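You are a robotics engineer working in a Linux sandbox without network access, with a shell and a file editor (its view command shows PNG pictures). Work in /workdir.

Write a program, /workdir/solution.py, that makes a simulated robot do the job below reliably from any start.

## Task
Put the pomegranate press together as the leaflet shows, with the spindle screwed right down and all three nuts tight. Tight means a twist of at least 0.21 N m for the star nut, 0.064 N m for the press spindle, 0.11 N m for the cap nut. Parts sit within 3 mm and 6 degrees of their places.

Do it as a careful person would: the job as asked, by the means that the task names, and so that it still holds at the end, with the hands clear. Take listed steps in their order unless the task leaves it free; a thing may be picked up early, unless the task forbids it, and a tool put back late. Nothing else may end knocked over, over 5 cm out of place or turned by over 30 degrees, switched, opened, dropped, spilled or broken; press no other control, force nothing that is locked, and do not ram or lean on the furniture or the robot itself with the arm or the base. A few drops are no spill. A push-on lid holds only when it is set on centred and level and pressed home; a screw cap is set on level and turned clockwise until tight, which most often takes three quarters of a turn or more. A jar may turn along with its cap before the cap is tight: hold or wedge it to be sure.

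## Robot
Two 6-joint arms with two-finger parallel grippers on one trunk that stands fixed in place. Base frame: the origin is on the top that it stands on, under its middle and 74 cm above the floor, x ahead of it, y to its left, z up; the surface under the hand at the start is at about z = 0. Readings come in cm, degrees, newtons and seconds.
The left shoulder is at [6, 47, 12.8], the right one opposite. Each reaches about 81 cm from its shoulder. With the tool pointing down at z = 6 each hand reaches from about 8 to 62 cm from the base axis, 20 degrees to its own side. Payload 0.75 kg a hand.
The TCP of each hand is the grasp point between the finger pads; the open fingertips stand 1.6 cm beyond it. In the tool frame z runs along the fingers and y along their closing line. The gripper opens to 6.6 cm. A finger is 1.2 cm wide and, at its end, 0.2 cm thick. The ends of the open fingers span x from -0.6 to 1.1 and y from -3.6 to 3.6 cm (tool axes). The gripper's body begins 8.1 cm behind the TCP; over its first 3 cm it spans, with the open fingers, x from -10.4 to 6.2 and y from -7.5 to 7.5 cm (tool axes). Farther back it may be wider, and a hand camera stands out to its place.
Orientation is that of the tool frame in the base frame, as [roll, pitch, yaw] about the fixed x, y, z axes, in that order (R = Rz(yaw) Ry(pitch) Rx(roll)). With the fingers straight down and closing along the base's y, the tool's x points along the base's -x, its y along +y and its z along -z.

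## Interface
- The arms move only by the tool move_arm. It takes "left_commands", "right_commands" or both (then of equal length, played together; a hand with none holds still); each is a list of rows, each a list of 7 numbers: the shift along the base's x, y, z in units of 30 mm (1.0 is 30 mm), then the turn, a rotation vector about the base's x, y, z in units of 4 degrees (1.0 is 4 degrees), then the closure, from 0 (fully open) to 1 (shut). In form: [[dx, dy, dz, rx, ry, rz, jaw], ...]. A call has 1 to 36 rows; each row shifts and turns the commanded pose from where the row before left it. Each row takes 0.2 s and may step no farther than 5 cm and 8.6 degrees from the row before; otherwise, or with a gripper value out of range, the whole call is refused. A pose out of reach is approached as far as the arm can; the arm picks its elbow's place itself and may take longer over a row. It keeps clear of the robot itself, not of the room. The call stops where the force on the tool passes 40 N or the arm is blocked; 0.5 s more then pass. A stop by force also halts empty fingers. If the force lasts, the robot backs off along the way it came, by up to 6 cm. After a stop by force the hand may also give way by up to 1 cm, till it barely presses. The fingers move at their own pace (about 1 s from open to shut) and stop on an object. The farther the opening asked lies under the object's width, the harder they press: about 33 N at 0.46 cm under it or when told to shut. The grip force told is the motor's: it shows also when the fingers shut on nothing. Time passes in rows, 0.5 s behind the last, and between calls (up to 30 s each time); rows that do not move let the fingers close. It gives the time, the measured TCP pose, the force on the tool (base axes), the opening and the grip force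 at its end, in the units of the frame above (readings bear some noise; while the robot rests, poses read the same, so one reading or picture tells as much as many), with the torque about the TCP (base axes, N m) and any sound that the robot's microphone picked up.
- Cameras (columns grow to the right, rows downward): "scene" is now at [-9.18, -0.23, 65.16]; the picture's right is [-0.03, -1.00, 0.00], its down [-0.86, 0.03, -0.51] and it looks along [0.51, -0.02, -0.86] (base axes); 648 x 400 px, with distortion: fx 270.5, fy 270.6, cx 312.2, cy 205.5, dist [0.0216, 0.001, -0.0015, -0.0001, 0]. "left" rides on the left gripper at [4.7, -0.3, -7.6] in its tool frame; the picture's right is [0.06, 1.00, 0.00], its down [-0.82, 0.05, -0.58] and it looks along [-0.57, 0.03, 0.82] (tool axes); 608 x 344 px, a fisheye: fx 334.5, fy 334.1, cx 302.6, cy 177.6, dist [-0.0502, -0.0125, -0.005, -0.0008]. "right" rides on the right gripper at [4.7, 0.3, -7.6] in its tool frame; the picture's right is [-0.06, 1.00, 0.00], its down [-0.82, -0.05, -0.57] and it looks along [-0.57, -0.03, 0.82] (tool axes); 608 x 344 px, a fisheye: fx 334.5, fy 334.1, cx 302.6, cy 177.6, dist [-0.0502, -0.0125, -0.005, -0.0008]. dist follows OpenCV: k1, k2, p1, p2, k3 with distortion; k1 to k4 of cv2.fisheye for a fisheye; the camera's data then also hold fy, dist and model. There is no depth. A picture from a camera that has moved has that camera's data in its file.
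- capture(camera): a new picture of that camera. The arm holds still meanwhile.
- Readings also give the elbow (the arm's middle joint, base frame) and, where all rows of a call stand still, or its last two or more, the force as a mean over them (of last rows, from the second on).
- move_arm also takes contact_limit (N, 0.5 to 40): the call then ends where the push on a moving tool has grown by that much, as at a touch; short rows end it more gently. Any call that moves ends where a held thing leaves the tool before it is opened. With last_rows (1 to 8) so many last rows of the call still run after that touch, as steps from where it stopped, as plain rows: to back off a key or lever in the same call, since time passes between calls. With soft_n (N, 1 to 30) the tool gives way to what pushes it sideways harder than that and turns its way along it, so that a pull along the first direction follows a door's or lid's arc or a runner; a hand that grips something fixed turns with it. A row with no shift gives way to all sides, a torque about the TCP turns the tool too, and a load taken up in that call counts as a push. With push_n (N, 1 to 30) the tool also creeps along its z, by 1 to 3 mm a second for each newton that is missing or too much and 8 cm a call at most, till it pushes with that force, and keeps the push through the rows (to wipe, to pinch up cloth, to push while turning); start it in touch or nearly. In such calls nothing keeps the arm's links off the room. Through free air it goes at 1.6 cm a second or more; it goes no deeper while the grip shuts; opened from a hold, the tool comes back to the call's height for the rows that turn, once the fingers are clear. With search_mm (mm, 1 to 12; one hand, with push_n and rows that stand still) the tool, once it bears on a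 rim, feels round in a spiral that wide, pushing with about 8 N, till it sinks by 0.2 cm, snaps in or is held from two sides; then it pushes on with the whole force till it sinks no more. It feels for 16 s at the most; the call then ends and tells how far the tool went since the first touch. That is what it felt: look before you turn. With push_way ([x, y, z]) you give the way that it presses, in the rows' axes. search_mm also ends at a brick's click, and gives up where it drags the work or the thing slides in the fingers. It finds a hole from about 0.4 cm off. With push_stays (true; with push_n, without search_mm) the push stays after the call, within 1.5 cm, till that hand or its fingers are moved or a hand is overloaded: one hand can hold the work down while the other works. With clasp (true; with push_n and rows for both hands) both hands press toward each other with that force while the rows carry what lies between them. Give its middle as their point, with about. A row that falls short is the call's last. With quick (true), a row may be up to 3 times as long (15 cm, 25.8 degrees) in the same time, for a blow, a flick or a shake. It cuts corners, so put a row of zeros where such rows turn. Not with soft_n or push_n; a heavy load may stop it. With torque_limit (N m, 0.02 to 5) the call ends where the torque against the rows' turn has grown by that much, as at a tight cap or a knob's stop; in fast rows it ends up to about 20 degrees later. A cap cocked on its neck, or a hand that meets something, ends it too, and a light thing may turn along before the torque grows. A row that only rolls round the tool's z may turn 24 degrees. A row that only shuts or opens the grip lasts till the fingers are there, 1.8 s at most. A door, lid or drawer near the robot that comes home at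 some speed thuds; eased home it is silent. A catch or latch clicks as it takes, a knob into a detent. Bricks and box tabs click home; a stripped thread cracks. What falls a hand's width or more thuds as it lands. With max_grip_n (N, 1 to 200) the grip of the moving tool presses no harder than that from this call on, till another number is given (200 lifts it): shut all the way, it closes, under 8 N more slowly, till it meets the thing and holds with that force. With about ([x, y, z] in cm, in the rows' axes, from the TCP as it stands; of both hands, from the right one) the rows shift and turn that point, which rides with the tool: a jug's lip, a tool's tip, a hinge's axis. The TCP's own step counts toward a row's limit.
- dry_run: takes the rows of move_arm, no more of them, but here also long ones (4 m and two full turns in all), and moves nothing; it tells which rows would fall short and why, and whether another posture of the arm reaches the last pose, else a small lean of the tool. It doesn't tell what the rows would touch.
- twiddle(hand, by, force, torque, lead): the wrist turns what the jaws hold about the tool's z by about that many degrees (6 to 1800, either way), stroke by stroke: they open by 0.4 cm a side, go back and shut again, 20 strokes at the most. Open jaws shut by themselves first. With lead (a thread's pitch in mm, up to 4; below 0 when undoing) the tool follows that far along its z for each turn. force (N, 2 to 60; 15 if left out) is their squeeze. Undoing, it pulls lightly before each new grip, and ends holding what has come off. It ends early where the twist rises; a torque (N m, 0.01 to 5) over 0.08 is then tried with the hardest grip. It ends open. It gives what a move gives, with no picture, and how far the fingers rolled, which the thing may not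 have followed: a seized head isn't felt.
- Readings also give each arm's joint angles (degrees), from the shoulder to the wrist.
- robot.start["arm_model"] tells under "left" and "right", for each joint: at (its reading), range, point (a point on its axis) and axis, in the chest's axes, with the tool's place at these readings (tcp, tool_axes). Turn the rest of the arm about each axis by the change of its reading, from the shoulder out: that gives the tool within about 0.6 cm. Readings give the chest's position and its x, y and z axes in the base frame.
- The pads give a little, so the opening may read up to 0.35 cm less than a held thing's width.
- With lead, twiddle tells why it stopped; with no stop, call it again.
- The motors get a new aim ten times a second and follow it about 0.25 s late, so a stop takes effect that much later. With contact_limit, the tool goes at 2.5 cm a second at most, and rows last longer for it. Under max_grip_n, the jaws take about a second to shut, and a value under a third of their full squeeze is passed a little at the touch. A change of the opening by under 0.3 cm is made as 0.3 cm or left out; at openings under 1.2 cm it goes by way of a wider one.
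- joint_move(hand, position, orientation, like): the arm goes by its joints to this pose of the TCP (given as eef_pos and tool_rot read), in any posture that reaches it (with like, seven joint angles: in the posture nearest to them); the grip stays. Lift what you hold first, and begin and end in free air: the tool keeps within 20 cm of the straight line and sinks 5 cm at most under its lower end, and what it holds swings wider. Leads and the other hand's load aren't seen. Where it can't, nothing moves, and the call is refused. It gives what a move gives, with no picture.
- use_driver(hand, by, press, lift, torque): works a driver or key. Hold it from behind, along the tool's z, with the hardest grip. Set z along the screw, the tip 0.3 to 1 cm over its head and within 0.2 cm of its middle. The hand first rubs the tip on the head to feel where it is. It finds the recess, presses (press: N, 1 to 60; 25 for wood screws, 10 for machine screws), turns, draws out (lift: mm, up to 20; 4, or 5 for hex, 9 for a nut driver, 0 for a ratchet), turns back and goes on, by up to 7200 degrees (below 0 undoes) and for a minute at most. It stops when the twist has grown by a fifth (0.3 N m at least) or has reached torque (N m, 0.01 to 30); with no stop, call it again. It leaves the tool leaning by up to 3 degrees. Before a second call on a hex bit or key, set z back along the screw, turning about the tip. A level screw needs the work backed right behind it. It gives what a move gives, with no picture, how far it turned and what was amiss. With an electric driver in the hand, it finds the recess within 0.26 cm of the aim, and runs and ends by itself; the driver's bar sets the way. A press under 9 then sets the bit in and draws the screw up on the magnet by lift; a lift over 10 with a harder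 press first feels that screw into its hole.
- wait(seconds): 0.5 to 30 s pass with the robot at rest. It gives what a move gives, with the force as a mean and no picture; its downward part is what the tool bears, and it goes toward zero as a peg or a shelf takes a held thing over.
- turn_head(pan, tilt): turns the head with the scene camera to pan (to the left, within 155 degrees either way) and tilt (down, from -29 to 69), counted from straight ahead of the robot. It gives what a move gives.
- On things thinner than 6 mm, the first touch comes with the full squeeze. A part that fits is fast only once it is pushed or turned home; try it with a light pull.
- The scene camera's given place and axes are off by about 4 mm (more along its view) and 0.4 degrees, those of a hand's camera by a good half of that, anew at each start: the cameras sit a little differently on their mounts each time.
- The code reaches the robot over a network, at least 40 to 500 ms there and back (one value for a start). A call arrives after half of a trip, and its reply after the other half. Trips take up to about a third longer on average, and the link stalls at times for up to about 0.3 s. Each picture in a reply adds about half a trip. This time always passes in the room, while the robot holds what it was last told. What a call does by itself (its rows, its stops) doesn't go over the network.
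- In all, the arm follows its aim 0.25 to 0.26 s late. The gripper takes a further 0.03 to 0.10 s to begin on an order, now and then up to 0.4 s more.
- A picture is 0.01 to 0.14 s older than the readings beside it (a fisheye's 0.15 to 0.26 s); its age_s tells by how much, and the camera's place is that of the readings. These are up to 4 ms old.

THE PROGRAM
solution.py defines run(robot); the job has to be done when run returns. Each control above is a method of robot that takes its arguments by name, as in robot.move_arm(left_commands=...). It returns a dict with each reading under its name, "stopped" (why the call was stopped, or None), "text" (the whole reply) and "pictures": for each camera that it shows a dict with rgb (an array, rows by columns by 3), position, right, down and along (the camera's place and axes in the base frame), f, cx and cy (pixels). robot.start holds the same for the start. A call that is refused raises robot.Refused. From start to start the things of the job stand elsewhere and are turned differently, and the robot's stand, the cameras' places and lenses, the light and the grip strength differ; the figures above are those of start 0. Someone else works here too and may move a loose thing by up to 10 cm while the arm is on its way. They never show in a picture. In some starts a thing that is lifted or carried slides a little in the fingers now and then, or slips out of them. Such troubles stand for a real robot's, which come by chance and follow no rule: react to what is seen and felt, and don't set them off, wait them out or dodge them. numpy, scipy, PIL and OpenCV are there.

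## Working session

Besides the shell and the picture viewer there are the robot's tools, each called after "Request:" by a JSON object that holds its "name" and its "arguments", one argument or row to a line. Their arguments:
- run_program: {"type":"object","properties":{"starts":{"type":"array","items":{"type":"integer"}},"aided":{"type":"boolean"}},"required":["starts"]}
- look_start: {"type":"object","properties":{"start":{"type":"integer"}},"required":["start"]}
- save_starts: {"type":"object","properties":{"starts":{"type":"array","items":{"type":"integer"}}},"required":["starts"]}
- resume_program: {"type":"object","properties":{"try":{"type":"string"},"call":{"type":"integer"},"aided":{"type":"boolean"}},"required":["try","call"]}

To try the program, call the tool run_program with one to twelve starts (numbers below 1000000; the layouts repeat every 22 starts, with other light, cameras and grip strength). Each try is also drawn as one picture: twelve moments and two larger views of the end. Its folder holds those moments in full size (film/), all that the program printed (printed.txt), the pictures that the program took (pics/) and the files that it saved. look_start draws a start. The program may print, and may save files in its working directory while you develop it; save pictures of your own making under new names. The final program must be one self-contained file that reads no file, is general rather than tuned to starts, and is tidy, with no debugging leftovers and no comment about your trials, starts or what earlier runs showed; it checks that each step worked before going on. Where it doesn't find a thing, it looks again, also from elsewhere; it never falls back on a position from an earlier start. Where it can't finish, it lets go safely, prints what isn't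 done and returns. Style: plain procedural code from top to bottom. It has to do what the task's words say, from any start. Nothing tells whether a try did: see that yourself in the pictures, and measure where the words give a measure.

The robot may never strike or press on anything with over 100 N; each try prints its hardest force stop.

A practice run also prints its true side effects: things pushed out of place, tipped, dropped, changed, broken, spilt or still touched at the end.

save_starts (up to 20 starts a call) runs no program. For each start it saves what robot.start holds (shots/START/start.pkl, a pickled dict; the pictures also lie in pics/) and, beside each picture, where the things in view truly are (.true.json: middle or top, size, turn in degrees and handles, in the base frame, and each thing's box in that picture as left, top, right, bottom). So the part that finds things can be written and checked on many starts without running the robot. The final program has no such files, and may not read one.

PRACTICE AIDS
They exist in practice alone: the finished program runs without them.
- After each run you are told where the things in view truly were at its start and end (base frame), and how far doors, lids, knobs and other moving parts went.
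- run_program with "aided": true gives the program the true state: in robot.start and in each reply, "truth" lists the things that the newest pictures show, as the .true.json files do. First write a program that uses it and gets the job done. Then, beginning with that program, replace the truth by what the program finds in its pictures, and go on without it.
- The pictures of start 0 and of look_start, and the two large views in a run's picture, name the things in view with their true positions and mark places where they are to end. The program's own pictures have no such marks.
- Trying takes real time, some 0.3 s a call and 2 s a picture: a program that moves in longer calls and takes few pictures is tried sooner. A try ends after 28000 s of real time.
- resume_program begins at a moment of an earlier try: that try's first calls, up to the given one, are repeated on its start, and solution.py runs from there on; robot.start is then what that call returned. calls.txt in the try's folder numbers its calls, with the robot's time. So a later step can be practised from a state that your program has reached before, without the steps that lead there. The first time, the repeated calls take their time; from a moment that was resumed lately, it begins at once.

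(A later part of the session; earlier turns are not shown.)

```bash
cd /workdir && cat src/g_move.py src/h_look.py
```

```text
from f_room import *
# ---------------------------------------------------------------- moving the arms

FULL_GAP = 6.6
JOINT_PLAY = np.array([0.1, 1.0, 0.4, 0.13, 0.18, 0.16])
BEARS_WEIGHT = np.array([0, 1, 1, 0, 0, 0])


class Trouble(Exception):
    """A step did not work; the job goes on by trying it afresh."""


def new_arm(start, side):
    T = read_pose(start, side)
    told = inv(T) @ camera_pose(start["pictures"][side])
    return Record(side=side, q=inverse(side, T), aim=T, aim_known=False, jaw=0.0, gap=start[side + "_finger_gap"],
                  errors=np.zeros(12), told_mount=told, mount=told, calibrated=False, sag=np.array([0, 0.8, 0.3, 0, 0, 0]),
                  play=JOINT_PLAY.copy(), load=None, load_gap=0.0, hand=frame(T))


def command(job, name, **arguments):
    """Calls the robot and takes over its readings."""
    try:
        job.reply = getattr(job.robot, name)(**arguments)
    except job.robot.Refused as refusal:
        raise Trouble(f"{name} was refused: {refusal}")
    for side, arm in job.arms.items():
        q = inverse(side, read_pose(job.reply, side))
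        arm.q = arm.q if q is None else q
        arm.gap = job.reply[side + "_finger_gap"]
        arm.hand.T = hand_pose(arm)
    for arm in job.arms.values():
        if arm.load is not None and (arm.gap < 0.5 * arm.load_gap or "left the tool" in (job.reply["stopped"] or "")):
            thing, arm.load = arm.load, None
            thing.T, thing.parent, thing.seen = flat(*world(thing)[:2, 3]), None, False
            lose_aim(arm)
            raise Trouble(f"{thing.name} slipped out of the fingers")
    return job.reply


def lose_aim(arm):
    """The robot has chosen its commanded pose itself; it lies near the pose that was reached."""
    arm.aim, arm.aim_known = forward(arm.side, arm.q - arm.sag), False


def regain_aim(job, arm):
    """Gives the arm a known commanded pose again. Only in free air."""
    aim = forward(arm.side, np.clip(arm.q - arm.sag * BEARS_WEIGHT, JOINT_LOW, JOINT_HIGH))
    angles = Rotation.from_matrix(aim[:3, :3]).as_euler("xyz", degrees=True)
    try:
        command(job, "joint_move", hand=arm.side, position=aim[:3, 3].tolist(), orientation=angles.tolist(),
                like=job.reply[arm.side + "_joint angles"])
    except Trouble:
        return
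    arm.aim, arm.aim_known, arm.sag = aim, True, arm.sag * BEARS_WEIGHT


def send(job, arm, poses, **options):
    """Plays these commanded poses. False if the robot stopped or fell short."""
    rows = []
    for T in poses:
        shift, turn = (T - arm.aim)[:3, 3], rotvec(T @ inv(arm.aim))
        parts = int(max(norm(shift) / 4.8, norm(turn) / 8.3)) + 1
        rows += [[*map(float, np.r_[shift / 3, turn / 4] / parts), float(arm.jaw)]] * parts
        arm.aim = T
    for k in range(0, len(rows), 36):
        reply = command(job, "move_arm", **{arm.side + "_commands": rows[k:k + 36]}, **options)
        if reply["stopped"] or "short" in reply["text"]:
            lose_aim(arm)
            return False
    return True


def follow(job, arm, path, free=True, **options):
    """Drives through the motor angles, aiming beyond them by what each joint's friction holds back."""
    ways = np.clip(np.diff([arm.q] + path, axis=0) / 0.04, -1, 1)
    for k in range(1, len(ways)):
        ways[k] = np.where(ways[k] == 0, ways[k - 1], ways[k])
    aims = [q - arm.sag + way * arm.play for q, way in zip([arm.q] + path, [ways[0], *ways])]
    aims += [aims[-1]] * 2 + [path[-1] - arm.sag] * free
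    done = send(job, arm, [forward(arm.side, q) for q in aims], **options)
    if done and free:
        surprise = (arm.q - path[-1]) * (np.abs(ways[-1]) == 1)
        arm.sag += surprise * np.maximum(0.6 * BEARS_WEIGHT, 0.1 if arm.aim_known else 0.5)
        arm.play = np.clip(arm.play - surprise * ways[-1] * (0.05 + 0.15 * BEARS_WEIGHT), 0.4 * JOINT_PLAY, 2.5 * JOINT_PLAY)
    return done


def relax(job, arm):
    """Aims at the middle of the joints' play, so that the arm neither presses nor creeps."""
    send(job, arm, [forward(arm.side, arm.q - arm.sag)])


def miss(arm, goal, point=(0, 0, 0), q=None):
    now = true_pose(arm, arm.q if q is None else q)
    return np.r_[apply(goal, point) - apply(now, point), rotvec(goal @ inv(now))]


def settle(job, arm, goal, point=(0, 0, 0), tolerance=0.05):
    """Brings a point of the tool to its place; the last small corrections are left to the wrist and shoulder."""
    fine, weights = [1, 3, 4, 5], np.array([1, 1, 0.3, 0.02, 0.02, 0.1])
    for attempt in range(7):
        error = miss(arm, goal, point)
        if norm(error * weights) < tolerance * max(1, 0.35 * attempt):
            return True
        if norm(error[:2]) > 0.3 or abs(error[2]) > 0.6 or norm(error[3:5]) > 0.8:
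            q = motor_angles(arm, goal)
        else:
            J = np.array([error - miss(arm, goal, point, arm.q + np.eye(6)[j] * 0.1) for j in fine]) / 0.1
            step = np.linalg.lstsq(J.T * weights[:, None], error * weights, rcond=0.02)[0]
            q = arm.q.copy()
            q[fine] += np.clip(step, -1, 1) * (np.abs(step) > (0.1, 0.05, 0.05, 0.15))
        if q is None or not follow(job, arm, [q]):
            break
    return False


def slide(job, arm, goal, step=1.0, **options):
    """A straight move of the tool."""
    path = line_path(arm, hand_pose(arm), goal, step)
    if path is None:
        raise Trouble("a straight move is out of reach")
    return follow(job, arm, path, **options)


def travel(job, arm, goal, ignore=()):
    """A move through free air, round whatever is in the way."""
    for _ in range(3):
        room = surroundings(job, arm, ignore)
        drifted = not arm.aim_known or norm(arm.sag * (1 - BEARS_WEIGHT)) > 0.3
        if drifted and clearance(room, hand_pose(arm)) > 2.0:
            regain_aim(job, arm)
        margins = (1.8, 0.9) if arm.calibrated else (3.5, 2.5)
        path = plan(arm, room, goal, margins[0]) or plan(arm, room, goal, margins[1])
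        if path is None:
            break
        if follow(job, arm, path):
            return
    raise Trouble("no free way to a pose")


def set_gap(job, arm, gap, force=200):
    arm.jaw = float(np.clip(1 - gap / FULL_GAP, 0, 1))
    for _ in range(4):
        before = arm.gap
        send(job, arm, [arm.aim] * 2, max_grip_n=force)
        if abs(arm.gap - gap) < 0.12 or abs(arm.gap - before) < 0.03:
            break
from g_move import *
from scipy.optimize import least_squares
# ---------------------------------------------------------------- measuring with the hand cameras

FINGER_OUTLINE = np.array([(-3.3, 0.88, -7.2), (-0.1, 0, 1.66), (0.9, 0, 1.7), (0.85, 0.25, 1.62), (1.76, 2.15, -2.85),
                           (2.54, 2.0, -4.29), (2.54, 2.6, -4.29), (3.2, 3.0, -5.6), (2.0, 5.0, -8.1), (0, 3, -9.5)])


def finger_shape(sign):
    shape = new_shape()
    for a, b, count in (((1.0, -0.009, 1.699), (-0.133, -0.02, 1.686), 6), ((-0.133, -0.02, 1.686), (-2.572, 0.661, -5), 24),
                        ((0.881, 0.323, 1.5), (1.682, 2.027, -2.5), 20), ((2.559, 1.6, -4.332), (2.559, 2.2, -4.332), 4)):
        add_line(shape, np.multiply(a, (1, sign, 1)), np.multiply(b, (1, sign, 1)), count)
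    return shape


def finger_mask(lens, mount, gap):
    mask = np.zeros(lens.size[::-1], np.uint8)
    outline = np.linspace(FINGER_OUTLINE, np.roll(FINGER_OUTLINE, -1, 0), 8, endpoint=False, axis=1).reshape(-1, 3)
    for sign in (-1, 1):
        pixels = project(lens, apply(inv(mount), (outline + (0, gap / 2, 0)) * (1, sign, 1)))
        cv2.fillPoly(mask, [np.round(pixels * 8).astype(np.int32)], 1, shift=3)
    return cv2.dilate(mask, np.ones((5, 5), np.uint8)).astype(np.float32)


def hand_view(job, arm):
    picture = job.robot.capture(camera=arm.side)["pictures"][arm.side]
    q = inverse(arm.side, camera_pose(picture) @ inv(arm.told_mount))
    arm.q = arm.q if q is None else q
    arm.hand.T = hand_pose(arm)
    view = make_view(picture, frame(arm.hand.T @ arm.mount))
    view.mask = finger_mask(view.lens, arm.mount, arm.gap)
    return view


def looking_at(arm, point, distance, azimuth, lean=0.0, bank=0.0):
    """The tool pose that shows the point between the fingers."""
    T = tool_pose((0, 0, 0), azimuth, lean) @ pose(R=rot((bank, 0, 0)))
    return shifted(T, point - apply(T @ arm.mount, (0, 0, distance)))


def calibrate_mount(job, arm):
    """Finds where the camera really sits from the edges of the fingers at several openings."""
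    camera = frame(arm.told_mount, (0.17, 0.17, 0.3, 0.17, 0.17, 0.17))
    sights = []
    for gap in (3.0, 4.8, FULL_GAP):
        set_gap(job, arm, gap)
        relax(job, arm)
        view = make_view(job.robot.capture(camera=arm.side)["pictures"][arm.side], camera)
        sights.append((view, [frame(pose((0, sign * arm.gap / 2, 0)), shape=finger_shape(sign)) for sign in (-1, 1)], []))
    fit(sights, (25, 14, 8, 4, 2))
    arm.mount = camera.T


def shift_scores(view, edges, reach):
    """For each shift of the edges in the picture, how well they then lie on edges that run the same way."""
    if not hasattr(view, "slopes"):
        clear = 1 if view.mask is None else 1 - view.mask[..., None]
        soft = 10 * view.light ** (0.5 / GAMMA)
        view.slopes = [cv2.Sobel(soft, -1, dx, 1 - dx) / 8 * clear for dx in (1, 0)]
    gx, gy = (cv2.copyMakeBorder(g, *[reach] * 4, cv2.BORDER_CONSTANT) for g in view.slopes)
    some = slice(None, None, len(edges.index) // 130 + 1)
    scores = []
    for (x, y), (a, b) in zip(np.round(edges.pixels[some]).astype(int), edges.normals[some]):
        X, Y = (g[y:y + 2 * reach + 1, x:x + 2 * reach + 1] for g in (gx, gy))
        strength = np.maximum(norm(X * a + Y * b) - norm(X * b - Y * a), 0)
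        scores.append(strength / (strength + 6))
    return cv2.GaussianBlur(np.mean(scores, 0), (0, 0), 1.2)


def search(view, body, bodies, solids, radius, turns=(0,)):
    """Moves the frame that carries the bodies to where their edges match best, and refines it. Gives the match."""
    start, camera = body.T, world(view.camera)
    guesses = []
    for turn in turns:
        body.T = start @ spin(turn)
        found = [visible_edges(view, other, bodies + solids) for other in bodies]
        edges = Record(**{key: np.concatenate([getattr(e, key) for e in found]) for key in ("index", "pixels", "normals")})
        if len(edges.index) < 10:
            continue
        middle = np.vstack([apply(world(e.body), e.points) for e in found]).mean(0)
        reach = int(min(radius * view.lens.f[0] / norm(middle - camera[:3, 3]), 60)) + 2
        scores = shift_scores(view, edges, reach)
        rows, columns = np.nonzero(scores == cv2.dilate(scores, np.ones((5, 5))))
        for k in np.argsort(-scores[rows, columns])[:3]:
            ray = camera[:3, :3] @ pixel_rays(view.lens, pixels_of(view, middle) + (columns[k] - reach, rows[k] - reach))[0]
            sight = middle - camera[:3, 3]
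            shift = ray * (sight[2] / ray[2] if unit(sight)[2] < -0.5 else norm(sight)) - sight
            above = np.eye(4) if body.parent is None else world(body.parent)
            guesses.append((scores[rows[k], columns[k]], inv(above) @ shifted(world(body), shift)))
    guesses.sort(key=lambda guess: -guess[0])
    best = 0.0, start, None
    for score, T in guesses[:4]:
        if score > 0.7 * guesses[0][0]:
            body.T = T
            fit([(view, bodies, solids)], (6, 3, 2))
            best = max(best, (agreement(view, bodies, solids), body.T, body.covariance), key=lambda found: found[0])
    _, body.T, body.covariance = best
    return best[0]


def solve_errors(arm, mark, sightings):
    """Joint offsets and gains, and the mark's place, that explain all sightings of it. Gives each one's misfit."""
    first = mark.T

    def misfits(x):
        arm.errors, mark.T = x[:12], first @ flat(x[12], x[13], 0, x[14])
        return np.array([weight @ as_six(inv(true_pose(arm, q) @ seen) @ mark.T) for q, seen, weight in sightings])

    spread = np.r_[0.7, 0.7, 0.7, 2, 2.5, 4, np.full(6, 0.8), 1, 1, 3]
    x = least_squares(lambda x: np.r_[misfits(x).ravel(), x / spread], np.zeros(15), loss="soft_l1", f_scale=1.5).x
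    return norm(misfits(x))


def calibrate_arm(job, arm, mark, count):
    """Looks at a thing from well spread postures to learn how the tool's true pose differs from the read one."""
    set_gap(job, arm, FULL_GAP)
    room = surroundings(job, arm)
    large = mark.kind == "base"
    centre = apply(mark.T, (0, -2, 4) if large else (0, 0, 1))
    toward = bearing(centre - SHOULDER[arm.side])
    poses = [looking_at(arm, centre, distance, toward + azimuth, lean, bank) for distance in ((26, 32) if large else (21, 26))
             for azimuth in range(-120, 121, 30) for lean in (-10, 10, 30, 45) for bank in (-12, 12)]
    poses = [(motor_angles(arm, T), T) for T in poses]
    poses = [(q, T) for q, T in poses if within_limits(q, 4) and abs(q[3]) < 50 and clearance(room, T, 3) > 4]
    sightings, visited = [], [arm.q]
    for _ in range(2 * count):
        if not poses or len(sightings) >= count:
            break
        spread = [min(norm((q - v) * (2, 2, 1, 2, 1, 0.5)) for v in visited) for q, _ in poses]
        q, T = poses.pop(int(np.argmax(spread)))
        try:
            travel(job, arm, T)
        except Trouble:
            continue
        visited.append(q)
        view = hand_view(job, arm)
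        mark.T = flat(*mark.T[:2, 3], 0, yaw_of(mark.T))
        seen = frame(mark.T, (2, 2, 1, 3, 3, 6), shape=mark.shape)
        carried = [frame(thing.T, parent=seen, shape=thing.shape) for thing in job.things.values() if thing.parent is mark]
        first = len(sightings) < 2
        if search(view, seen, [seen] + carried, [], 4.5 if first else 2, range(-12, 13, 4) if first else (-2, 2)) > 0.3:
            doubt = 2 * seen.covariance + np.diag(np.square([0.1, 0.1, 0.1, 0.25, 0.25, 0.35]))
            sightings.append((arm.q, inv(arm.hand.T) @ seen.T, np.linalg.cholesky(np.linalg.inv(doubt)).T))
            misfits = solve_errors(arm, mark, sightings)
    if len(sightings) < 3 or np.median(misfits) > 5:
        raise Trouble(f"the {mark.kind} was not seen well enough to calibrate the {arm.side} arm")
    arm.calibrated = True
    print('  calibrated', arm.side, misfits, arm.errors)  #DBG
```

```bash
cd /workdir && cat src/i_find.py src/k_run.py; cat t4.py
```

```text
from h_look import *
from scipy.ndimage import binary_fill_holes, maximum_filter
# ---------------------------------------------------------------- finding things on the table

CELL = 0.3
TABLE = np.stack(np.meshgrid(np.arange(-4, 74, CELL), np.arange(-66, 52, CELL), [0.0], indexing="ij"), -1)[:, :, 0]


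def look(colour, level, turns=(0,), rest=np.eye(4), least=0.19):
    """colour: (low, high) of brightness, redness and yellowness against the table's; level: the height of the outline."""
    return Record(low=np.array(colour[0]), high=np.array(colour[1]), level=level, turns=turns, rest=rest, least=least)


RED = (-1.6, 0.3, -0.5), (0.3, 1.4, -0.1)
STEEL = (-1.2, -0.25, -0.35), (0.7, -0.08, -0.12)
PALE = (-0.5, -0.25, -0.35), (0.7, -0.06, -0.08)
SHINY = (-1.2, -0.25, -0.4), (1.0, -0.05, -0.08)
WHITE = (0.12, -0.25, -0.35), (0.9, -0.08, -0.12)
DARK = (-1.8, -0.25, -0.4), (-0.45, -0.04, -0.08)
BROWN = (-1.3, 0.06, -0.08), (-0.45, 0.25, 0.15)
SHADED = (-1.1, -0.08, -0.12), (-0.4, 0.05, 0.1)
GOLD = (-1.2, -0.05, 0.22), (0.7, 0.4, 2.0)
WOOD = (-0.5, -0.04, -0.06), (0.4, 0.05, 0.12)
ALL_ROUND = range(0, 360, 15)
LYING_SPINDLE = pose((0, 0, 1.3)) @ nod(90) @ pose((0, 0, -4.8))
LOOKS = {
    "base": look(RED, 1.3, ALL_ROUND),
    "leaflet": look(PALE, 0, (-4, 4), least=0.1),
    "rack": look(BROWN, 0.8, ALL_ROUND),
    "bar": look(RED, 1.3, range(0, 180, 10)),
    "pan": look(STEEL, 0.8, ALL_ROUND),
    "grip": look(RED, 1.0),
    "basket": look(SHADED, 5.5),
    "disc": look(WHITE, 1.0),
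    "plunger": look(DARK, 0.45),
    "catcher": look(STEEL, 2.0),
    "cup": look(PALE, 4.0),
    "star": look(DARK, 1.2),
    "cap": look(GOLD, 0.9),
    "spindle": look(SHINY, 1.3, ALL_ROUND, LYING_SPINDLE, least=0.09),
    "washer": look(GOLD, 0.2),
    "tube": look(SHINY, 0.8, range(0, 180, 15), pose((0, 0, 0.8)) @ nod(90) @ pose((0, 0, -4.55))),
}
LARGE = ("base", "leaflet", "rack", "bar", "pan")
ANY_TURN = {"star": (-20, 0, 20), "grip": range(-40, 41, 10)}


def tints(view):
    """Brightness, redness and yellowness of each pixel, as logarithms and against those of the wooden table."""
    if not hasattr(view, "tints"):
        r, g, b = np.moveaxis(np.log(view.light) / GAMMA, -1, 0)
        raw = np.stack([g, r - g, g - b], -1)
        pixels = pixels_of(view, TABLE[::3, ::3])
        some = sample(raw, pixels[in_picture(view.lens, pixels)])
        wood = some[np.all(np.abs(some - (4.9, 0.23, 0.35)) < (0.7, 0.11, 0.14), axis=1)]
        wood = wood[wood[:, 0] > np.median(wood[:, 0]) - 0.25] if len(wood) else np.array([(4.9, 0.23, 0.35)])
        view.tints = (raw - np.median(wood, 0)).astype(np.float32)
    return view.tints


def likeness(view, low, high):
    """From 0 to 1, how well each pixel lies within these tints."""
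    beyond = np.maximum(np.maximum(low - tints(view), tints(view) - high), 0) / (0.12, 0.04, 0.05)
    return np.exp(-0.5 * (beyond ** 2).sum(-1)).astype(np.float32)


def shows(view, pixels):
    return in_picture(view.lens, pixels, 0) & (True if view.mask is None else sample(view.mask, pixels) < 0.5)


def from_above(view, image, level):
    """An image of this view as seen from above at one height."""
    pixels = pixels_of(view, TABLE + UP * level)
    return sample(image, pixels) * shows(view, pixels)


def middle_of(shape, T):
    corners = apply(T, shape.corners)
    return (corners.max(0) + corners.min(0)) / 2


def outline_filter(shape, T):
    """Weights that reward a colour within the shape's outline from above and punish it just outside."""
    half = int(norm(apply(T, shape.corners)[:, :2]).max() / CELL) + 6
    x, y = np.mgrid[-half:half + 1, -half:half + 1] * CELL
    eye, back = UP * 900, inv(T)
    rays = (np.stack([x, y, 0 * x], -1).reshape(-1, 3) - eye) @ T[:3, :3]
    inside = binary_fill_holes(first_hit(shape, apply(back, eye), rays).reshape(x.shape) < 9)
    around = maximum_filter(inside, 9) & ~maximum_filter(inside, 3)
    return (inside / inside.sum() - 0.8 * around / around.sum()).astype(np.float32)


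def coloured_places(view, kind, spec, hidden):
    """Poses at which the view has a patch with the colour and the outline of this kind of thing, the best first."""
    like, open_ = likeness(view, spec.low, spec.high), 1 - hidden.astype(np.float32)
    guessed = cv2.GaussianBlur(like * open_, (0, 0), 2) / (cv2.GaussianBlur(open_, (0, 0), 2) + 0.05)
    image = from_above(view, np.where(hidden, guessed, like), spec.level)
    weights = outline_filter(SHAPES[kind], spec.rest)
    centre, size = ((len(weights) - 1) / 2,) * 2, weights.shape
    scores = np.array([cv2.filter2D(image, -1, cv2.warpAffine(weights, cv2.getRotationMatrix2D(centre, turn, 1), size),
                                    borderType=cv2.BORDER_CONSTANT) for turn in spec.turns])
    peaks = np.argwhere((scores == maximum_filter(scores, (3, 11, 11), mode="wrap")) & (scores > 0.15))
    peaks = sorted(map(tuple, peaks), key=lambda peak: -scores[peak])[:40]
    return [flat(*TABLE[i, j], spec.turns[k]) @ spec.rest for k, i, j in peaks]


def match_on_table(view, thing, T, solids, radius, turns=(0,)):
    """Slides and turns a thing from the pose T till it fits the view. Gives the match and the pose."""
    turn = 0 if thing.kind in ROUND and tilt_of(T) < 20 else 10
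    spot = frame(pose(middle_of(thing.shape, T)), (radius, radius, 0.1, 0.3, 0.3, turn))
    body = frame(inv(spot.T) @ T, parent=spot, shape=thing.shape)
    body.name = thing.name  #DBG
    return search(view, spot, [body], solids, radius, turns), world(body)


def silhouette(view, solids, pixels):
    """How far off the solids are met behind these pixels; inf where none is."""
    camera = world(view.camera)
    rays, depth = pixel_rays(view.lens, pixels) @ camera[:3, :3].T, np.full(len(pixels), np.inf)
    for solid in solids:
        back = inv(world(solid))
        depth = np.minimum(depth, first_hit(solid.shape, apply(back, camera[:3, 3]), rays @ back[:3, :3].T))
    return depth


def hidden_by(view, solids):
    """The pixels that show these solids."""
    pixels = np.stack(np.meshgrid(*(np.arange(0.5, size, 2) for size in view.lens.size)), -1)
    met = silhouette(view, solids, pixels.reshape(-1, 2)).reshape(pixels.shape[:2]) < np.inf
    return np.kron(met, np.ones((2, 2), bool))


def colour_match(view, kind, T, solids):
    """From 0 to 1, how well a thing at T has its own colour within its outline and bare table around it."""
    corners = pixels_of(view, apply(T, SHAPES[kind].corners))
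    low, high = corners.min(0), corners.max(0)
    step = max(0.7, np.sqrt(np.prod(high - low)) / 40)
    grid = np.stack(np.meshgrid(*(np.arange(a - 7 * step, b + 7 * step, step) for a, b in zip(low, high))), -1)
    own, others = (silhouette(view, bodies, grid.reshape(-1, 2)).reshape(grid.shape[:2])
                   for bodies in ([frame(T, shape=SHAPES[kind])], solids))
    inside, shown = binary_fill_holes(own < np.inf), shows(view, grid)
    around = maximum_filter(inside, 13) & ~maximum_filter(inside, 5) & shown & (others == np.inf)
    seen = inside & shown & (others >= own)
    coloured = sample(likeness(view, LOOKS[kind].low, LOOKS[kind].high), grid)[seen].sum() / max(seen.sum(), 0.5 * inside.sum(), 1)
    bare = (sample(likeness(view, *WOOD), grid)[around].sum() + 8) / (around.sum() + 10)
    return float(coloured * bare)


def is_loose(thing):
    return thing.parent is None


def occupied(T, shape, others):
    """Whether the middle of a shape at T lies within one of the other things."""
    x, y, _ = middle_of(shape, T)
    return any(np.hypot(x - px, y - py) < radius for other in others for px, py, radius, _ in posts_of(other))


def sightings(job, view, thing, solids, hidden):
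    """Where the view may show the thing, as (score, pose), the likeliest first."""
    spec, rack, found = LOOKS[thing.kind], job.things["rack"], []
    poses = [T for T in coloured_places(view, thing.kind, spec, hidden) if not occupied(T, thing.shape, solids)][:7]
    if thing.kind == "spindle" and rack.seen:
        poses.append(rack.T @ pose(SOCKET))
    for T in poses:
        match, T = match_on_table(view, thing, T, solids, 9 if thing.kind == "leaflet" else 1.2, (-5, 5) if len(spec.turns) > 1 else ANY_TURN.get(thing.kind, (0,)))
        if not any(norm((T[:3, 3] - place)[:2]) < 2.5 for place in thing.not_at):
            home = job.things["rack" if thing.kind in ("spindle", "washer", "tube") else "base"]
            far = norm(T[:3, 3] - home.T[:3, 3]) / 65 * (home.seen and thing.kind not in LARGE)
            found.append((match * colour_match(view, thing.kind, T, solids) / (1 + far ** 4 * 2), T))
    return sorted(found, key=lambda sighting: -sighting[0])


def stock_rack(job):
    """Puts the tubes and washers that have not been taken yet on their places on the rack."""
    rack = job.things["rack"]
    for kind, places in (("tube", [(x, 0, 0.8) for x in PEGS]), ("washer", [(x, 0, 1.57) for x in RIDGES])):
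        for number, place in enumerate(places, 1):
            thing = job.things[f"{kind} {number}"]
            if thing.racked:
                thing.T, thing.seen = rack.T @ pose(place), rack.seen


def assign(job, view, things, solids):
    """Gives each of the small things the sighting that suits all of them best."""
    hidden = hidden_by(view, solids)
    seen = {thing.kind: sightings(job, view, thing, solids, hidden) for thing in things}
    places, options = [], {}
    for row, thing in enumerate(things):
        for score, T in seen[thing.kind][::-1]:
            centre = middle_of(thing.shape, T)
            ray = unit(np.r_[centre[:2], LOOKS[thing.kind].level] - world(view.camera)[:3, 3])
            column = next((k for k, place in enumerate(places) if norm(place - ray) < 0.028), len(places))
            places[column:column + 1] = [ray]
            if score > LOOKS[thing.kind].least:
                options[row, column] = score * LOOKS[thing.kind].least, T
    job.scores = {things[r].name: s / LOOKS[things[r].kind].least for (r, c), (s, _) in sorted(options.items(), key=lambda o: o[1][0])}  #DBG
    worth = np.zeros((len(things), len(places) + len(things)))
    for key, (score, _) in options.items():
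        worth[key] = score
    for key in zip(*linear_sum_assignment(-worth)):
        thing = things[key[0]]
        thing.seen, thing.T = key in options, options.get(key, (0, thing.T))[1]


def map_clutter(view, solids):
    """Posts over all that is neither bare table nor a known thing, as high as the view allows it to be."""
    robot = [frame(pose((x, y, 0)), shape=turned([(r + 1, 0), (r + 1, min(top, 20)), (0, min(top, 20))], []))
             for x, y, r, top in ROBOT_POSTS]
    strange = (likeness(view, *WOOD) < 0.1) & ~maximum_filter(binary_fill_holes(hidden_by(view, solids + robot)), 9)
    strange = cv2.morphologyEx(strange.astype(np.float32), cv2.MORPH_OPEN, np.ones((3, 3)))
    ground = lattice((0, 70), (-54, 58), (0, 0), 1.5)
    filled = np.array([sample(strange, pixels_of(view, ground + UP * z)) > 0.4 for z in range(27)])
    heights = np.cumprod(filled, axis=0).sum(0)
    return [(x, y, 1.1, top if top > 24 else min(top + 1, 9)) for (x, y, _), top in zip(ground, heights) if top] + FENCE


def head_view(job, pan=0):
    command(job, "turn_head", pan=pan, tilt=56)
    picture = job.robot.capture(camera="scene")["pictures"]["scene"]
    return make_view(picture, frame(shifted(camera_pose(picture), job.head_shift)))


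def survey(job, view):
    """Finds all that is on the table in a picture of the head's camera."""
    solids = []
    for kind in LARGE:
        thing = job.things[kind]
        if kind == "base" and thing.seen:
            solids += fitted(job)
        elif is_loose(thing):
            score, T = max(sightings(job, view, thing, solids, hidden_by(view, solids)) + [(0, thing.T)], key=lambda sighting: sighting[0])
            thing.seen, thing.T = score > LOOKS[kind].least, T
            solids += [thing] * thing.seen
    stock_rack(job)
    solids += [thing for thing in job.things.values() if thing.racked and thing.seen]
    small = [thing for thing in job.things.values() if is_loose(thing) and not thing.racked and thing.kind not in LARGE]
    assign(job, view, small, solids)
    job.clutter = map_clutter(view, solids + [thing for thing in small if thing.seen])
from j_steps import *
# ---------------------------------------------------------------- the job

STEPS = [("cup", 0), ("catcher", 0), ("pan", 0), ("disc", 0), ("basket", 0), ("plunger", 0), ("tube 1", 0), ("tube 2", 1),
         ("bar", 0), ("washer 1", 0), ("washer 2", 1), ("star 1", 0), ("star 2", 1), ("spindle", 0), ("grip", 0), ("cap", 0)]


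def new_thing(name):
    kind = name.split()[0]
    thing = frame(flat(WALL, 0), shape=SHAPES[kind])
    vars(thing).update(name=name, kind=kind, seen=False, racked=kind in ("tube", "washer"), not_at=[])
    return thing


def new_job(robot):
    names = ["base", "leaflet", "rack"] + [name for name, _ in STEPS]
    return Record(robot=robot, reply=robot.start, arms={side: new_arm(robot.start, side) for side in SHOULDER},
                  things={name: new_thing(name) for name in names}, clutter=[(35, 0, 70, ROD_TOP)], head_shift=np.zeros(3))
from rp import *
import rp,tr,time,sys
rp.search=plain_search
def truth_all(k):
    T=truth_things(tr.things(k))
    a,b=T['tube 1'],T['tube 2']
    if (b-a)[:3,3]@a[:3,0]<0: a=b
    T['rack']=flat(*a[:2,3],0,yaw_of(a))@pose((10.5,0,0))
    for o in tr.things(k):
        if o['name']=='press spindle': T['spindle']=pose(o['centre'])
    return T
def offline(k):
    d=pickle.load(open(f'shots/{k}/start.pkl','rb')); p=d['pictures']['scene']; v=make_view(p,frame(camera_pose(p)))
    job=new_job(Record(start=d)); survey(job,v); return job,v
if __name__=='__main__':
  t0=time.time(); ims=[]
  for k in eval(sys.argv[1]):
    job,v=offline(k); T=truth_all(k); sh=(T['base']-job.things['base'].T)[:2,3]; E=[]; bad=[]
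    for n,th in job.things.items():
        tru=[X for m,X in T.items() if m.split()[0]==th.kind]
        if not th.seen: bad.append(n+' unseen'); continue
        if n=='leaflet': bad.append(as_six(th.T)[[0,1,5]].round().astype(int).tolist())
        if not tru or th.kind=='washer': continue
        mid=middle_of(th.shape,th.T) if th.kind=='spindle' else th.T[:3,3]
        e,X=min(((norm(mid[:2]+sh-X[:2,3]),X) for X in tru),key=lambda a:a[0]); E.append(e)
        if e>1.5 or (th.kind in('base','pan','rack','bar') and abs(wrap(yaw_of(th.T)-yaw_of(X),180 if th.kind=='bar' else 360))>6): bad.append(f'{n} {e:.1f} at {mid[:2].round()}')
    print(k,'shift',sh,'err',np.percentile(E,[50,85]),bad,len(job.clutter),{k:round(v,2) for k,v in job.scores.items() if v<.27})
    im=over(v,[t for t in job.things.values() if t.seen],sc=1.4,tag=k)
    for x,y,r,top in job.clutter: cv2.circle(im,tuple((pixels_of(v,np.array([x,y,0.]))*1.4).astype(int)),2,(255,255,0) if top<5 else (255,0,0) if top<10 else (0,0,255),-1)
    ims.append(im)
    th=job.things; job.robot=None; pickle.dump(job,open(f'v/job{k}.pkl','wb'))
  print(time.time()-t0); mont(ims[:4],2,'v/o.png')
```

```bash
cd /workdir && cat src/j_steps.py
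```

```text
from i_find import *
# ---------------------------------------------------------------- taking parts up


def part(width, pinch, grips, seats, entry, turn=15, force=20, opening=2.0, leans=(0, 10, 20, 30, 40, -10, -20), lift=1.5,
         rest=0.0):
    """width across the fingers; pinch: how far along the tool's z the grips lie; grips: (x, y, z, azimuth) on the part;
    seats: its places on the base; entry: the height at which it first meets its guide; turn: its symmetry."""
    return Record(width=width, pinch=np.array(pinch, float), grips=grips, seats=seats, entry=entry, turn=turn, force=force,
                  opening=min(width + opening, FULL_GAP), leans=leans, lift=lift, rest=rest)


PARTS = {
    "cup": part(4.72, (0.3, 0, 0.5), [(0, 0, 2.9, 0)], [(*CUP_RING, 1.4)], 1.7, force=12),
    "catcher": part(5.42, (0.3, 0, 0.7), [(0, 0, 1.9, 0)], [(*CUP_RING, 3.65)], 5.4, force=12),
    "pan": part(0.24, (0.4, 0, 1.05), [(*xy, 1.2, bearing(xy) + side) for xy in circle(4.56, 12)[[1, 2, 3, 4, 5, 7, 11]]
                                      for side in (-90, 90)], [(0, 0, 6.2)], ROD_TOP, turn=360, force=200, leans=(0, 10, -10, 20)),
    "disc": part(5.44, (0.4, 0, 1.25), [(0, 0, 0.65, 0)], [(0, 0, 6.62)], 7.5, leans=(0, 8, -8)),
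    "basket": part(0.23, (0.3, 0, 0.5), [(0, 2.95, 4.6, 0), (0, -2.95, 4.6, 0)], [(0, 0, 6.62)], 7.85, force=200),
    "plunger": part(1.6, (0.3, 0, 0.5), [(0, 0, 5.0, 0)], [(0, 0, 7.82)], 12.15),
    "tube": part(1.6, (0.3, 0, 0.5), [(0, 0, 5.2, 0), (0, 0, 7.5, 0)], [(x, 0, 6.62) for x in RODS], ROD_TOP, force=200, lift=3.5),
    "bar": part(3.18, (0.3, 0, 0.7), [(0, 0, 1.3, 0), (-3, 0, 1.3, 0), (3, 0, 1.3, 0)], [(0, 0, 15.72)], ROD_TOP, turn=180, force=200),
    "washer": part(1.6, (0.45, 0, 1.3), [(0, 0, 0.1, 0)], [(x, 0, 17.5) for x in RODS], ROD_TOP, force=200, opening=1.2, rest=0.5),
    "star": part(3.1, (0, 0, 0.9), [(0, 0, 1.05, 0)], [(x, 0, 17.68) for x in RODS], ROD_TOP, leans=(0,)),
    "spindle": part(2.6, (0, 0, 0.7), [(0, 0, 5.0, 0)], [(0, 0, 13.7)], 17.5, leans=(0,), lift=3.5),
    "grip": part(5.4, (0.3, 0, 1.25), [(0, 0, 0.65, 0)], [(0, 0, 19.5)], 21.9, leans=(0, 10, 20)),
    "cap": part(2.2, (0, 0, 1.15), [(0, 0, 0.75, 0)], [(0, 0, 20.7)], 21.9, leans=(0,)),
}
HOVER = 1.8


def grasp_pose(spec, grip, lean):
    """The tool's pose in the part's axes."""
    return tool_pose(grip[:3], grip[3], lean) @ pose(-spec.pinch)


def ease(arm, room, poses):
    """How comfortable a set of tool poses is: below zero if one of them is blocked or out of reach."""
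    angles = [motor_angles(arm, T) for T in poses]
    if not all(within_limits(q, 1.5) for q in angles):
        return -9.0
    slack = min(np.minimum(q - JOINT_LOW, JOINT_HIGH - q).min() for q in angles)
    gap = min(clearance(room, T) for T in poses)
    return gap - 0.3 if gap < 0.3 else min(gap, 1.5) + min(slack, 15) / 15 - max(abs(q[3]) for q in angles) / 90


def pick_choices(job, arm, thing, grasp, twin=None):
    spec = PARTS[thing.kind]
    room = surroundings(job, arm, [thing, twin], spec.opening, load=False)
    poses = [world(thing) @ spin(turn) @ grasp for turn in range(0, 360, spec.turn)]
    return [(ease(arm, room, [T, raised(T, 3), raised(T, 6)]), T) for T in poses]


def seat_choices(job, arm, thing, grasp, seat):
    spec = PARTS[thing.kind]
    room = surroundings(job, arm, [other for other in fitted(job) if other.kind == "pan"] + [thing], spec.opening, load=False)
    heights = np.linspace(1, spec.entry - seat[2] + HOVER, 4)
    poses = [job.things["base"].T @ pose(seat) @ spin(turn) @ grasp for turn in range(0, 360, spec.turn)]
    return [(ease(arm, room, [raised(T, h) for h in heights]), T) for T in poses]


def best_of(choices):
    return max(choices, key=lambda choice: choice[0])


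def choose_grasp(job, arm, thing, seat, twin=None):
    spec = PARTS[thing.kind]
    choices = []
    for rank, lean in enumerate(spec.leans):
        for order, grip in enumerate(spec.grips):
            grasp = grasp_pose(spec, grip, lean)
            score = best_of(seat_choices(job, arm, thing, grasp, seat))[0]
            if score > 0:
                other, T = best_of(pick_choices(job, arm, thing, grasp, twin))
                choices.append((min(score, other) * 0.9 ** rank * 0.99 ** order, T))
        if choices and best_of(choices)[0] > 2.5 * 0.9 ** (rank + 1):
            break
    return best_of(choices + [(-9, None)])


def neighbours(job, thing):
    centre = world(thing)[:3, 3]
    return [other for other in job.things.values() if other is not thing and other.seen
            and norm(world(other)[:3, 3] - centre) < 25]


def measure_loose(job, arm, thing, radius):
    """Fits a part that stands on the table to a new picture."""
    view = hand_view(job, arm)
    spec = PARTS[thing.kind]
    thing.prior, thing.sigma = thing.T, np.array([radius, radius, 0.1, 0.3, 0.3, 0 if spec.turn == 15 and thing.kind not in ("star", "grip") else 10])
    turns = (0,) if thing.kind not in ("star", "grip", "pan", "bar") or radius < 1 else (-20, 0, 20) if thing.kind == "star" else (-10, -5, 0, 5, 10)
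    match = search(view, thing, [thing], neighbours(job, thing), radius, turns)
    thing.sigma = np.zeros(6)
    return match


def take(job, arm, thing, grasp):
    """Looks at the part, grips it with the tool at this pose, and lifts it."""
    spec = PARTS[thing.kind]
    set_gap(job, arm, FULL_GAP)
    corners = apply(world(thing), thing.shape.corners)
    centre, size = (corners.max(0) + corners.min(0)) / 2, np.ptp(corners, axis=0).max()
    look = shifted(grasp, centre - apply(grasp @ arm.mount, (0, -1.5, 13 + 0.5 * size)))
    room = surroundings(job, arm)
    while clearance(room, look) < 2 and look[2, 3] < 25:
        look = raised(look, 1)
    travel(job, arm, look)
    before = world(thing)
    if measure_loose(job, arm, thing, 2.0) < 0.25:
        raise Trouble(f"{thing.name} is not where it was seen")
    round_part = spec.turn == 15
    grasp = shifted(grasp, (world(thing) - before)[:3, 3]) if round_part else world(thing) @ inv(before) @ grasp
    set_gap(job, arm, spec.opening)
    above = raised(grasp, corners[:, 2].max() + 2.6 - grasp[2, 3])
    slide(job, arm, above)
    settle(job, arm, above, tolerance=0.2)
    slide(job, arm, grasp, 0.5)
    settle(job, arm, grasp, spec.pinch, 0.12)
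    planned = inv(grasp) @ world(thing)
    match = measure_loose(job, arm, thing, 0.4)
    print('  at grasp', round(match, 2), (inv(hand_pose(arm)) @ world(thing) - planned)[:3, 3], miss(arm, grasp))  #DBG
    pinch(job, arm, thing, planned)
    rise(job, arm, spec.lift)


def rise(job, arm, height):
    goal = raised(hand_pose(arm), height)
    for _ in range(3):
        slide(job, arm, goal, 0.6)
        if miss(arm, goal)[2] < 0.4:
            break


def pinch(job, arm, thing, planned):
    """Shuts the fingers, which draws the part into the middle between them."""
    spec = PARTS[thing.kind]
    held = inv(hand_pose(arm)) @ world(thing)
    held[1, 3] -= apply(held @ inv(planned), spec.pinch)[1]
    set_gap(job, arm, 0, spec.force)
    print('  gap', arm.gap, job.reply[arm.side + '_finger_force'])  #DBG
    if not spec.width - 0.45 < arm.gap < spec.width + 0.45:
        raise Trouble(f"the fingers did not close on {thing.name}")
    thing.parent = frame(pose(spec.pinch), parent=arm.hand)
    thing.T = pose(-spec.pinch) @ held
    arm.load, arm.load_gap = thing, arm.gap


# ---------------------------------------------------------------- putting parts on the base


def measure_held(job, arm, view, radius):
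    hold = arm.load.parent
    hold.prior, hold.sigma = hold.T, np.array([0.2, 0.1, 0.2, 1.5, 3, 3])
    match = search(view, hold, [arm.load], [], radius)
    hold.sigma = np.zeros(6)
    return match


def measure_base(job, arm, view, radius):
    base = job.things["base"]
    base.prior = base.T = flat(*base.T[:2, 3], 0, yaw_of(base.T))
    base.sigma = np.array([radius, radius, 0.12, 0.25, 0.25, 2 * radius])
    match = search(view, base, fitted(job), [arm.load] if arm.load else [], radius)
    base.sigma = np.zeros(6)
    return match


def lined_up(job, arm, seat):
    """The tool's pose that has the held part on its seat, with the least turn from how it is now."""
    target = job.things["base"].T @ pose(seat)
    turn, step = yaw_of(inv(target) @ world(arm.load)), PARTS[arm.load.kind].turn
    return target @ spin(turn if step == 15 else round(turn / step) * step) @ inv(in_hand(arm))


def let_go(job, arm, seat):
    thing, base = arm.load, job.things["base"]
    relax(job, arm)
    turn, step = yaw_of(inv(base.T) @ world(thing)), PARTS[thing.kind].turn
    thing.T, thing.parent, arm.load = flat(*seat, turn if step == 15 else round(turn / step) * step), base, None
    set_gap(job, arm, PARTS[thing.kind].opening - 0.8)


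def height_over(arm, T):
    """How far the held part is above the place that it has with the tool at T."""
    return -miss(arm, T, in_hand(arm)[:3, 3])[2]


def wiggle(job, arm, T, heights, radius, twist=0.0):
    """Goes from one height over T to another while the wrist swings the held part round in a rosette."""
    point, t = in_hand(arm)[:3, 3], np.linspace(0, 1, 32)
    swing = radius * np.sin(np.pi * t) ** 0.7
    offsets = np.c_[swing * np.cos(7.5 * np.pi * t), swing * np.sin(7.5 * np.pi * t), twist * np.sin(4 * np.pi * t)]
    first, last = (motor_angles(arm, raised(T, height)) for height in heights)
    if first is None or last is None:
        raise Trouble("a part's place is out of reach")
    J = np.array([-miss(arm, true_pose(arm, last), point, last + 0.1 * np.eye(6)[j])[[0, 1, 5]] for j in (3, 4, 5)]).T / 0.1
    path = np.linspace(first, last, 32)
    path[:, 3:] += np.clip(np.linalg.solve(J, offsets.T).T, -20, 20)
    follow(job, arm, list(path), free=False)


def lower(job, arm, T, height, twist):
    """Takes the held part down to a height over its place, feeling round where it catches. False if it stays caught."""
    for radius in (0, 0.2, 0.35, 0.55):
        if radius:
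            wiggle(job, arm, T, (height + 0.1, height - 0.1), radius, twist * radius / 0.2)
        else:
            slide(job, arm, raised(T, height), 0.4, free=False)
        print('   down', round(height, 2), radius, round(height_over(arm, T), 2), miss(arm, T, in_hand(arm)[:3, 3])[:2], job.reply[arm.side + '_force'])  #DBG
        if height_over(arm, T) < height + 0.45:
            return True
    return False


def line_up(job, arm, seat):
    """Brings the held part just over its guide. Gives the tool's pose with the part on its seat."""
    thing = arm.load
    depth = PARTS[thing.kind].entry - seat[2]
    view = hand_view(job, arm)
    print('  hover', round(measure_held(job, arm, view, 0.6), 2), round(measure_base(job, arm, view, 0.6), 2), as_six(thing.parent.T))  #DBG
    T = lined_up(job, arm, seat)
    slide(job, arm, raised(T, depth + 0.6), 0.5)
    view = hand_view(job, arm)
    print('  entry', round(measure_held(job, arm, view, 0.2), 2), round(measure_base(job, arm, view, 0.3), 2), as_six(thing.parent.T), as_six(inv(T) @ lined_up(job, arm, seat)))  #DBG
    T = lined_up(job, arm, seat)
    debug_truth(job, arm)  #DBG
    settle(job, arm, raised(T, depth + 0.3), in_hand(arm)[:3, 3])
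    return T


def carry_over(job, arm, seat):
    _, T = best_of(seat_choices(job, arm, arm.load, inv(in_hand(arm)), seat))
    travel(job, arm, raised(T, PARTS[arm.load.kind].entry - seat[2] + HOVER))


def insert(job, arm, seat):
    spec = PARTS[arm.load.kind]
    depth, twist = spec.entry - seat[2], 0.0 if spec.turn == 15 else 1.2
    carry_over(job, arm, seat)
    for _ in range(3):
        T = line_up(job, arm, seat)
        wiggle(job, arm, T, (depth + 0.3, max(depth - 0.5, -0.2)), 0.12, twist)
        print('   wiggled', round(height_over(arm, T) - depth, 2))  #DBG
        stages = [*np.arange(depth - 0.9, spec.rest + 0.5, -1.6), spec.rest - 0.3]
        if all(lower(job, arm, T, height, twist) for height in stages):
            return
        rise(job, arm, depth + HOVER - height_over(arm, T))
    raise Trouble(f"{arm.load.name} does not go into its place")


def put_on(job, arm, seat):
    insert(job, arm, seat)
    let_go(job, arm, seat)
    rise(job, arm, 3)


# ---------------------------------------------------------------- handing parts over on the table


def free_places(job, thing, places, margin):
    """Those of the poses at which the thing would keep this far from all others, with the room that is left."""
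    posts = np.array(ROBOT_POSTS + job.clutter + [post for other in job.things.values() if other.seen and other is not thing
                                                  for post in posts_of(other)])
    own = np.array(thing.shape.posts)
    found = []
    for T in places:
        xy = apply(T, own[:, :3] * (1, 1, 0))[:, :2]
        gap = (norm(xy[:, None] - posts[:, :2]) - posts[:, 2] - own[:, 2:3]).min()
        gap = min(gap, job.leaflet[0] - (xy[:, 0] + own[:, 2]).max())
        if gap > margin:
            found.append((gap, T))
    return found


def choose_handover(job, giver, taker, thing, seat):
    """A grasp for the giver, and a place on the table that suits both arms."""
    spec = PARTS[thing.kind]
    turns = range(0, 360, 30) if spec.turn > 90 else (0,)
    places = [flat(x, y, 0, turn) for x in np.arange(10, 46, 1.5) for y in np.arange(-18, 19, 1.5) for turn in turns]
    far = lambda T: max(norm((T[:3, 3] - SHOULDER[giver.side])[:2]) - 3, norm((T[:3, 3] - SHOULDER[taker.side])[:2]))
    places = sorted(free_places(job, thing, places, 1.5), key=lambda place: far(place[1]) - 2.5 * min(place[0], 4))
    picks = [(*best_of(pick_choices(job, giver, thing, grasp_pose(spec, grip, lean))), lean) for lean in spec.leans for grip in spec.grips]
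    picks = [(score * 0.99 ** abs(lean), T) for score, T, lean in picks if score > 0]
    choices = []
    for _, place in places[:12] + places[12:200:8]:
        there = Record(**{**vars(thing), "T": place, "parent": None})
        room = surroundings(job, giver, [thing], spec.opening, load=False)
        ways = [(min(score, ease(giver, room, [raised(place @ spin(turn) @ inv(world(thing)) @ T, h) for h in (0, 3, 7)])), T, turn)
                for score, T in picks for turn in range(0, 360, 30 if spec.turn < 90 else 360)]
        score, T, turn = best_of(ways + [(-9, None, 0)])
        if score > 0:
            choices.append((min(score, choose_grasp(job, taker, there, seat, thing)[0]), T, place @ spin(turn)))
            if choices[-1][0] > 1.2:
                break
    return best_of(choices + [(-9, None, None)])


def set_down(job, arm, place):
    """Stands the held part on the table at this pose and lets go of it."""
    thing = arm.load
    travel(job, arm, raised(place @ inv(in_hand(arm)), 4))
    measure_held(job, arm, hand_view(job, arm), 0.6)
    goal = place @ inv(in_hand(arm))
    settle(job, arm, raised(goal, 1.2), tolerance=0.3)
    slide(job, arm, raised(goal, -0.35), 0.3, free=False)
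    relax(job, arm)
    T = world(thing)
    thing.T, thing.parent, arm.load = flat(*T[:2, 3], 0, yaw_of(T)), None, None
    set_gap(job, arm, PARTS[thing.kind].opening)
    rise(job, arm, 3)


def park(job, arm):
    sign = np.sign(SHOULDER[arm.side][1])
    travel(job, arm, tool_pose((27, 54 * sign, 27), 18 * sign, 0))
```

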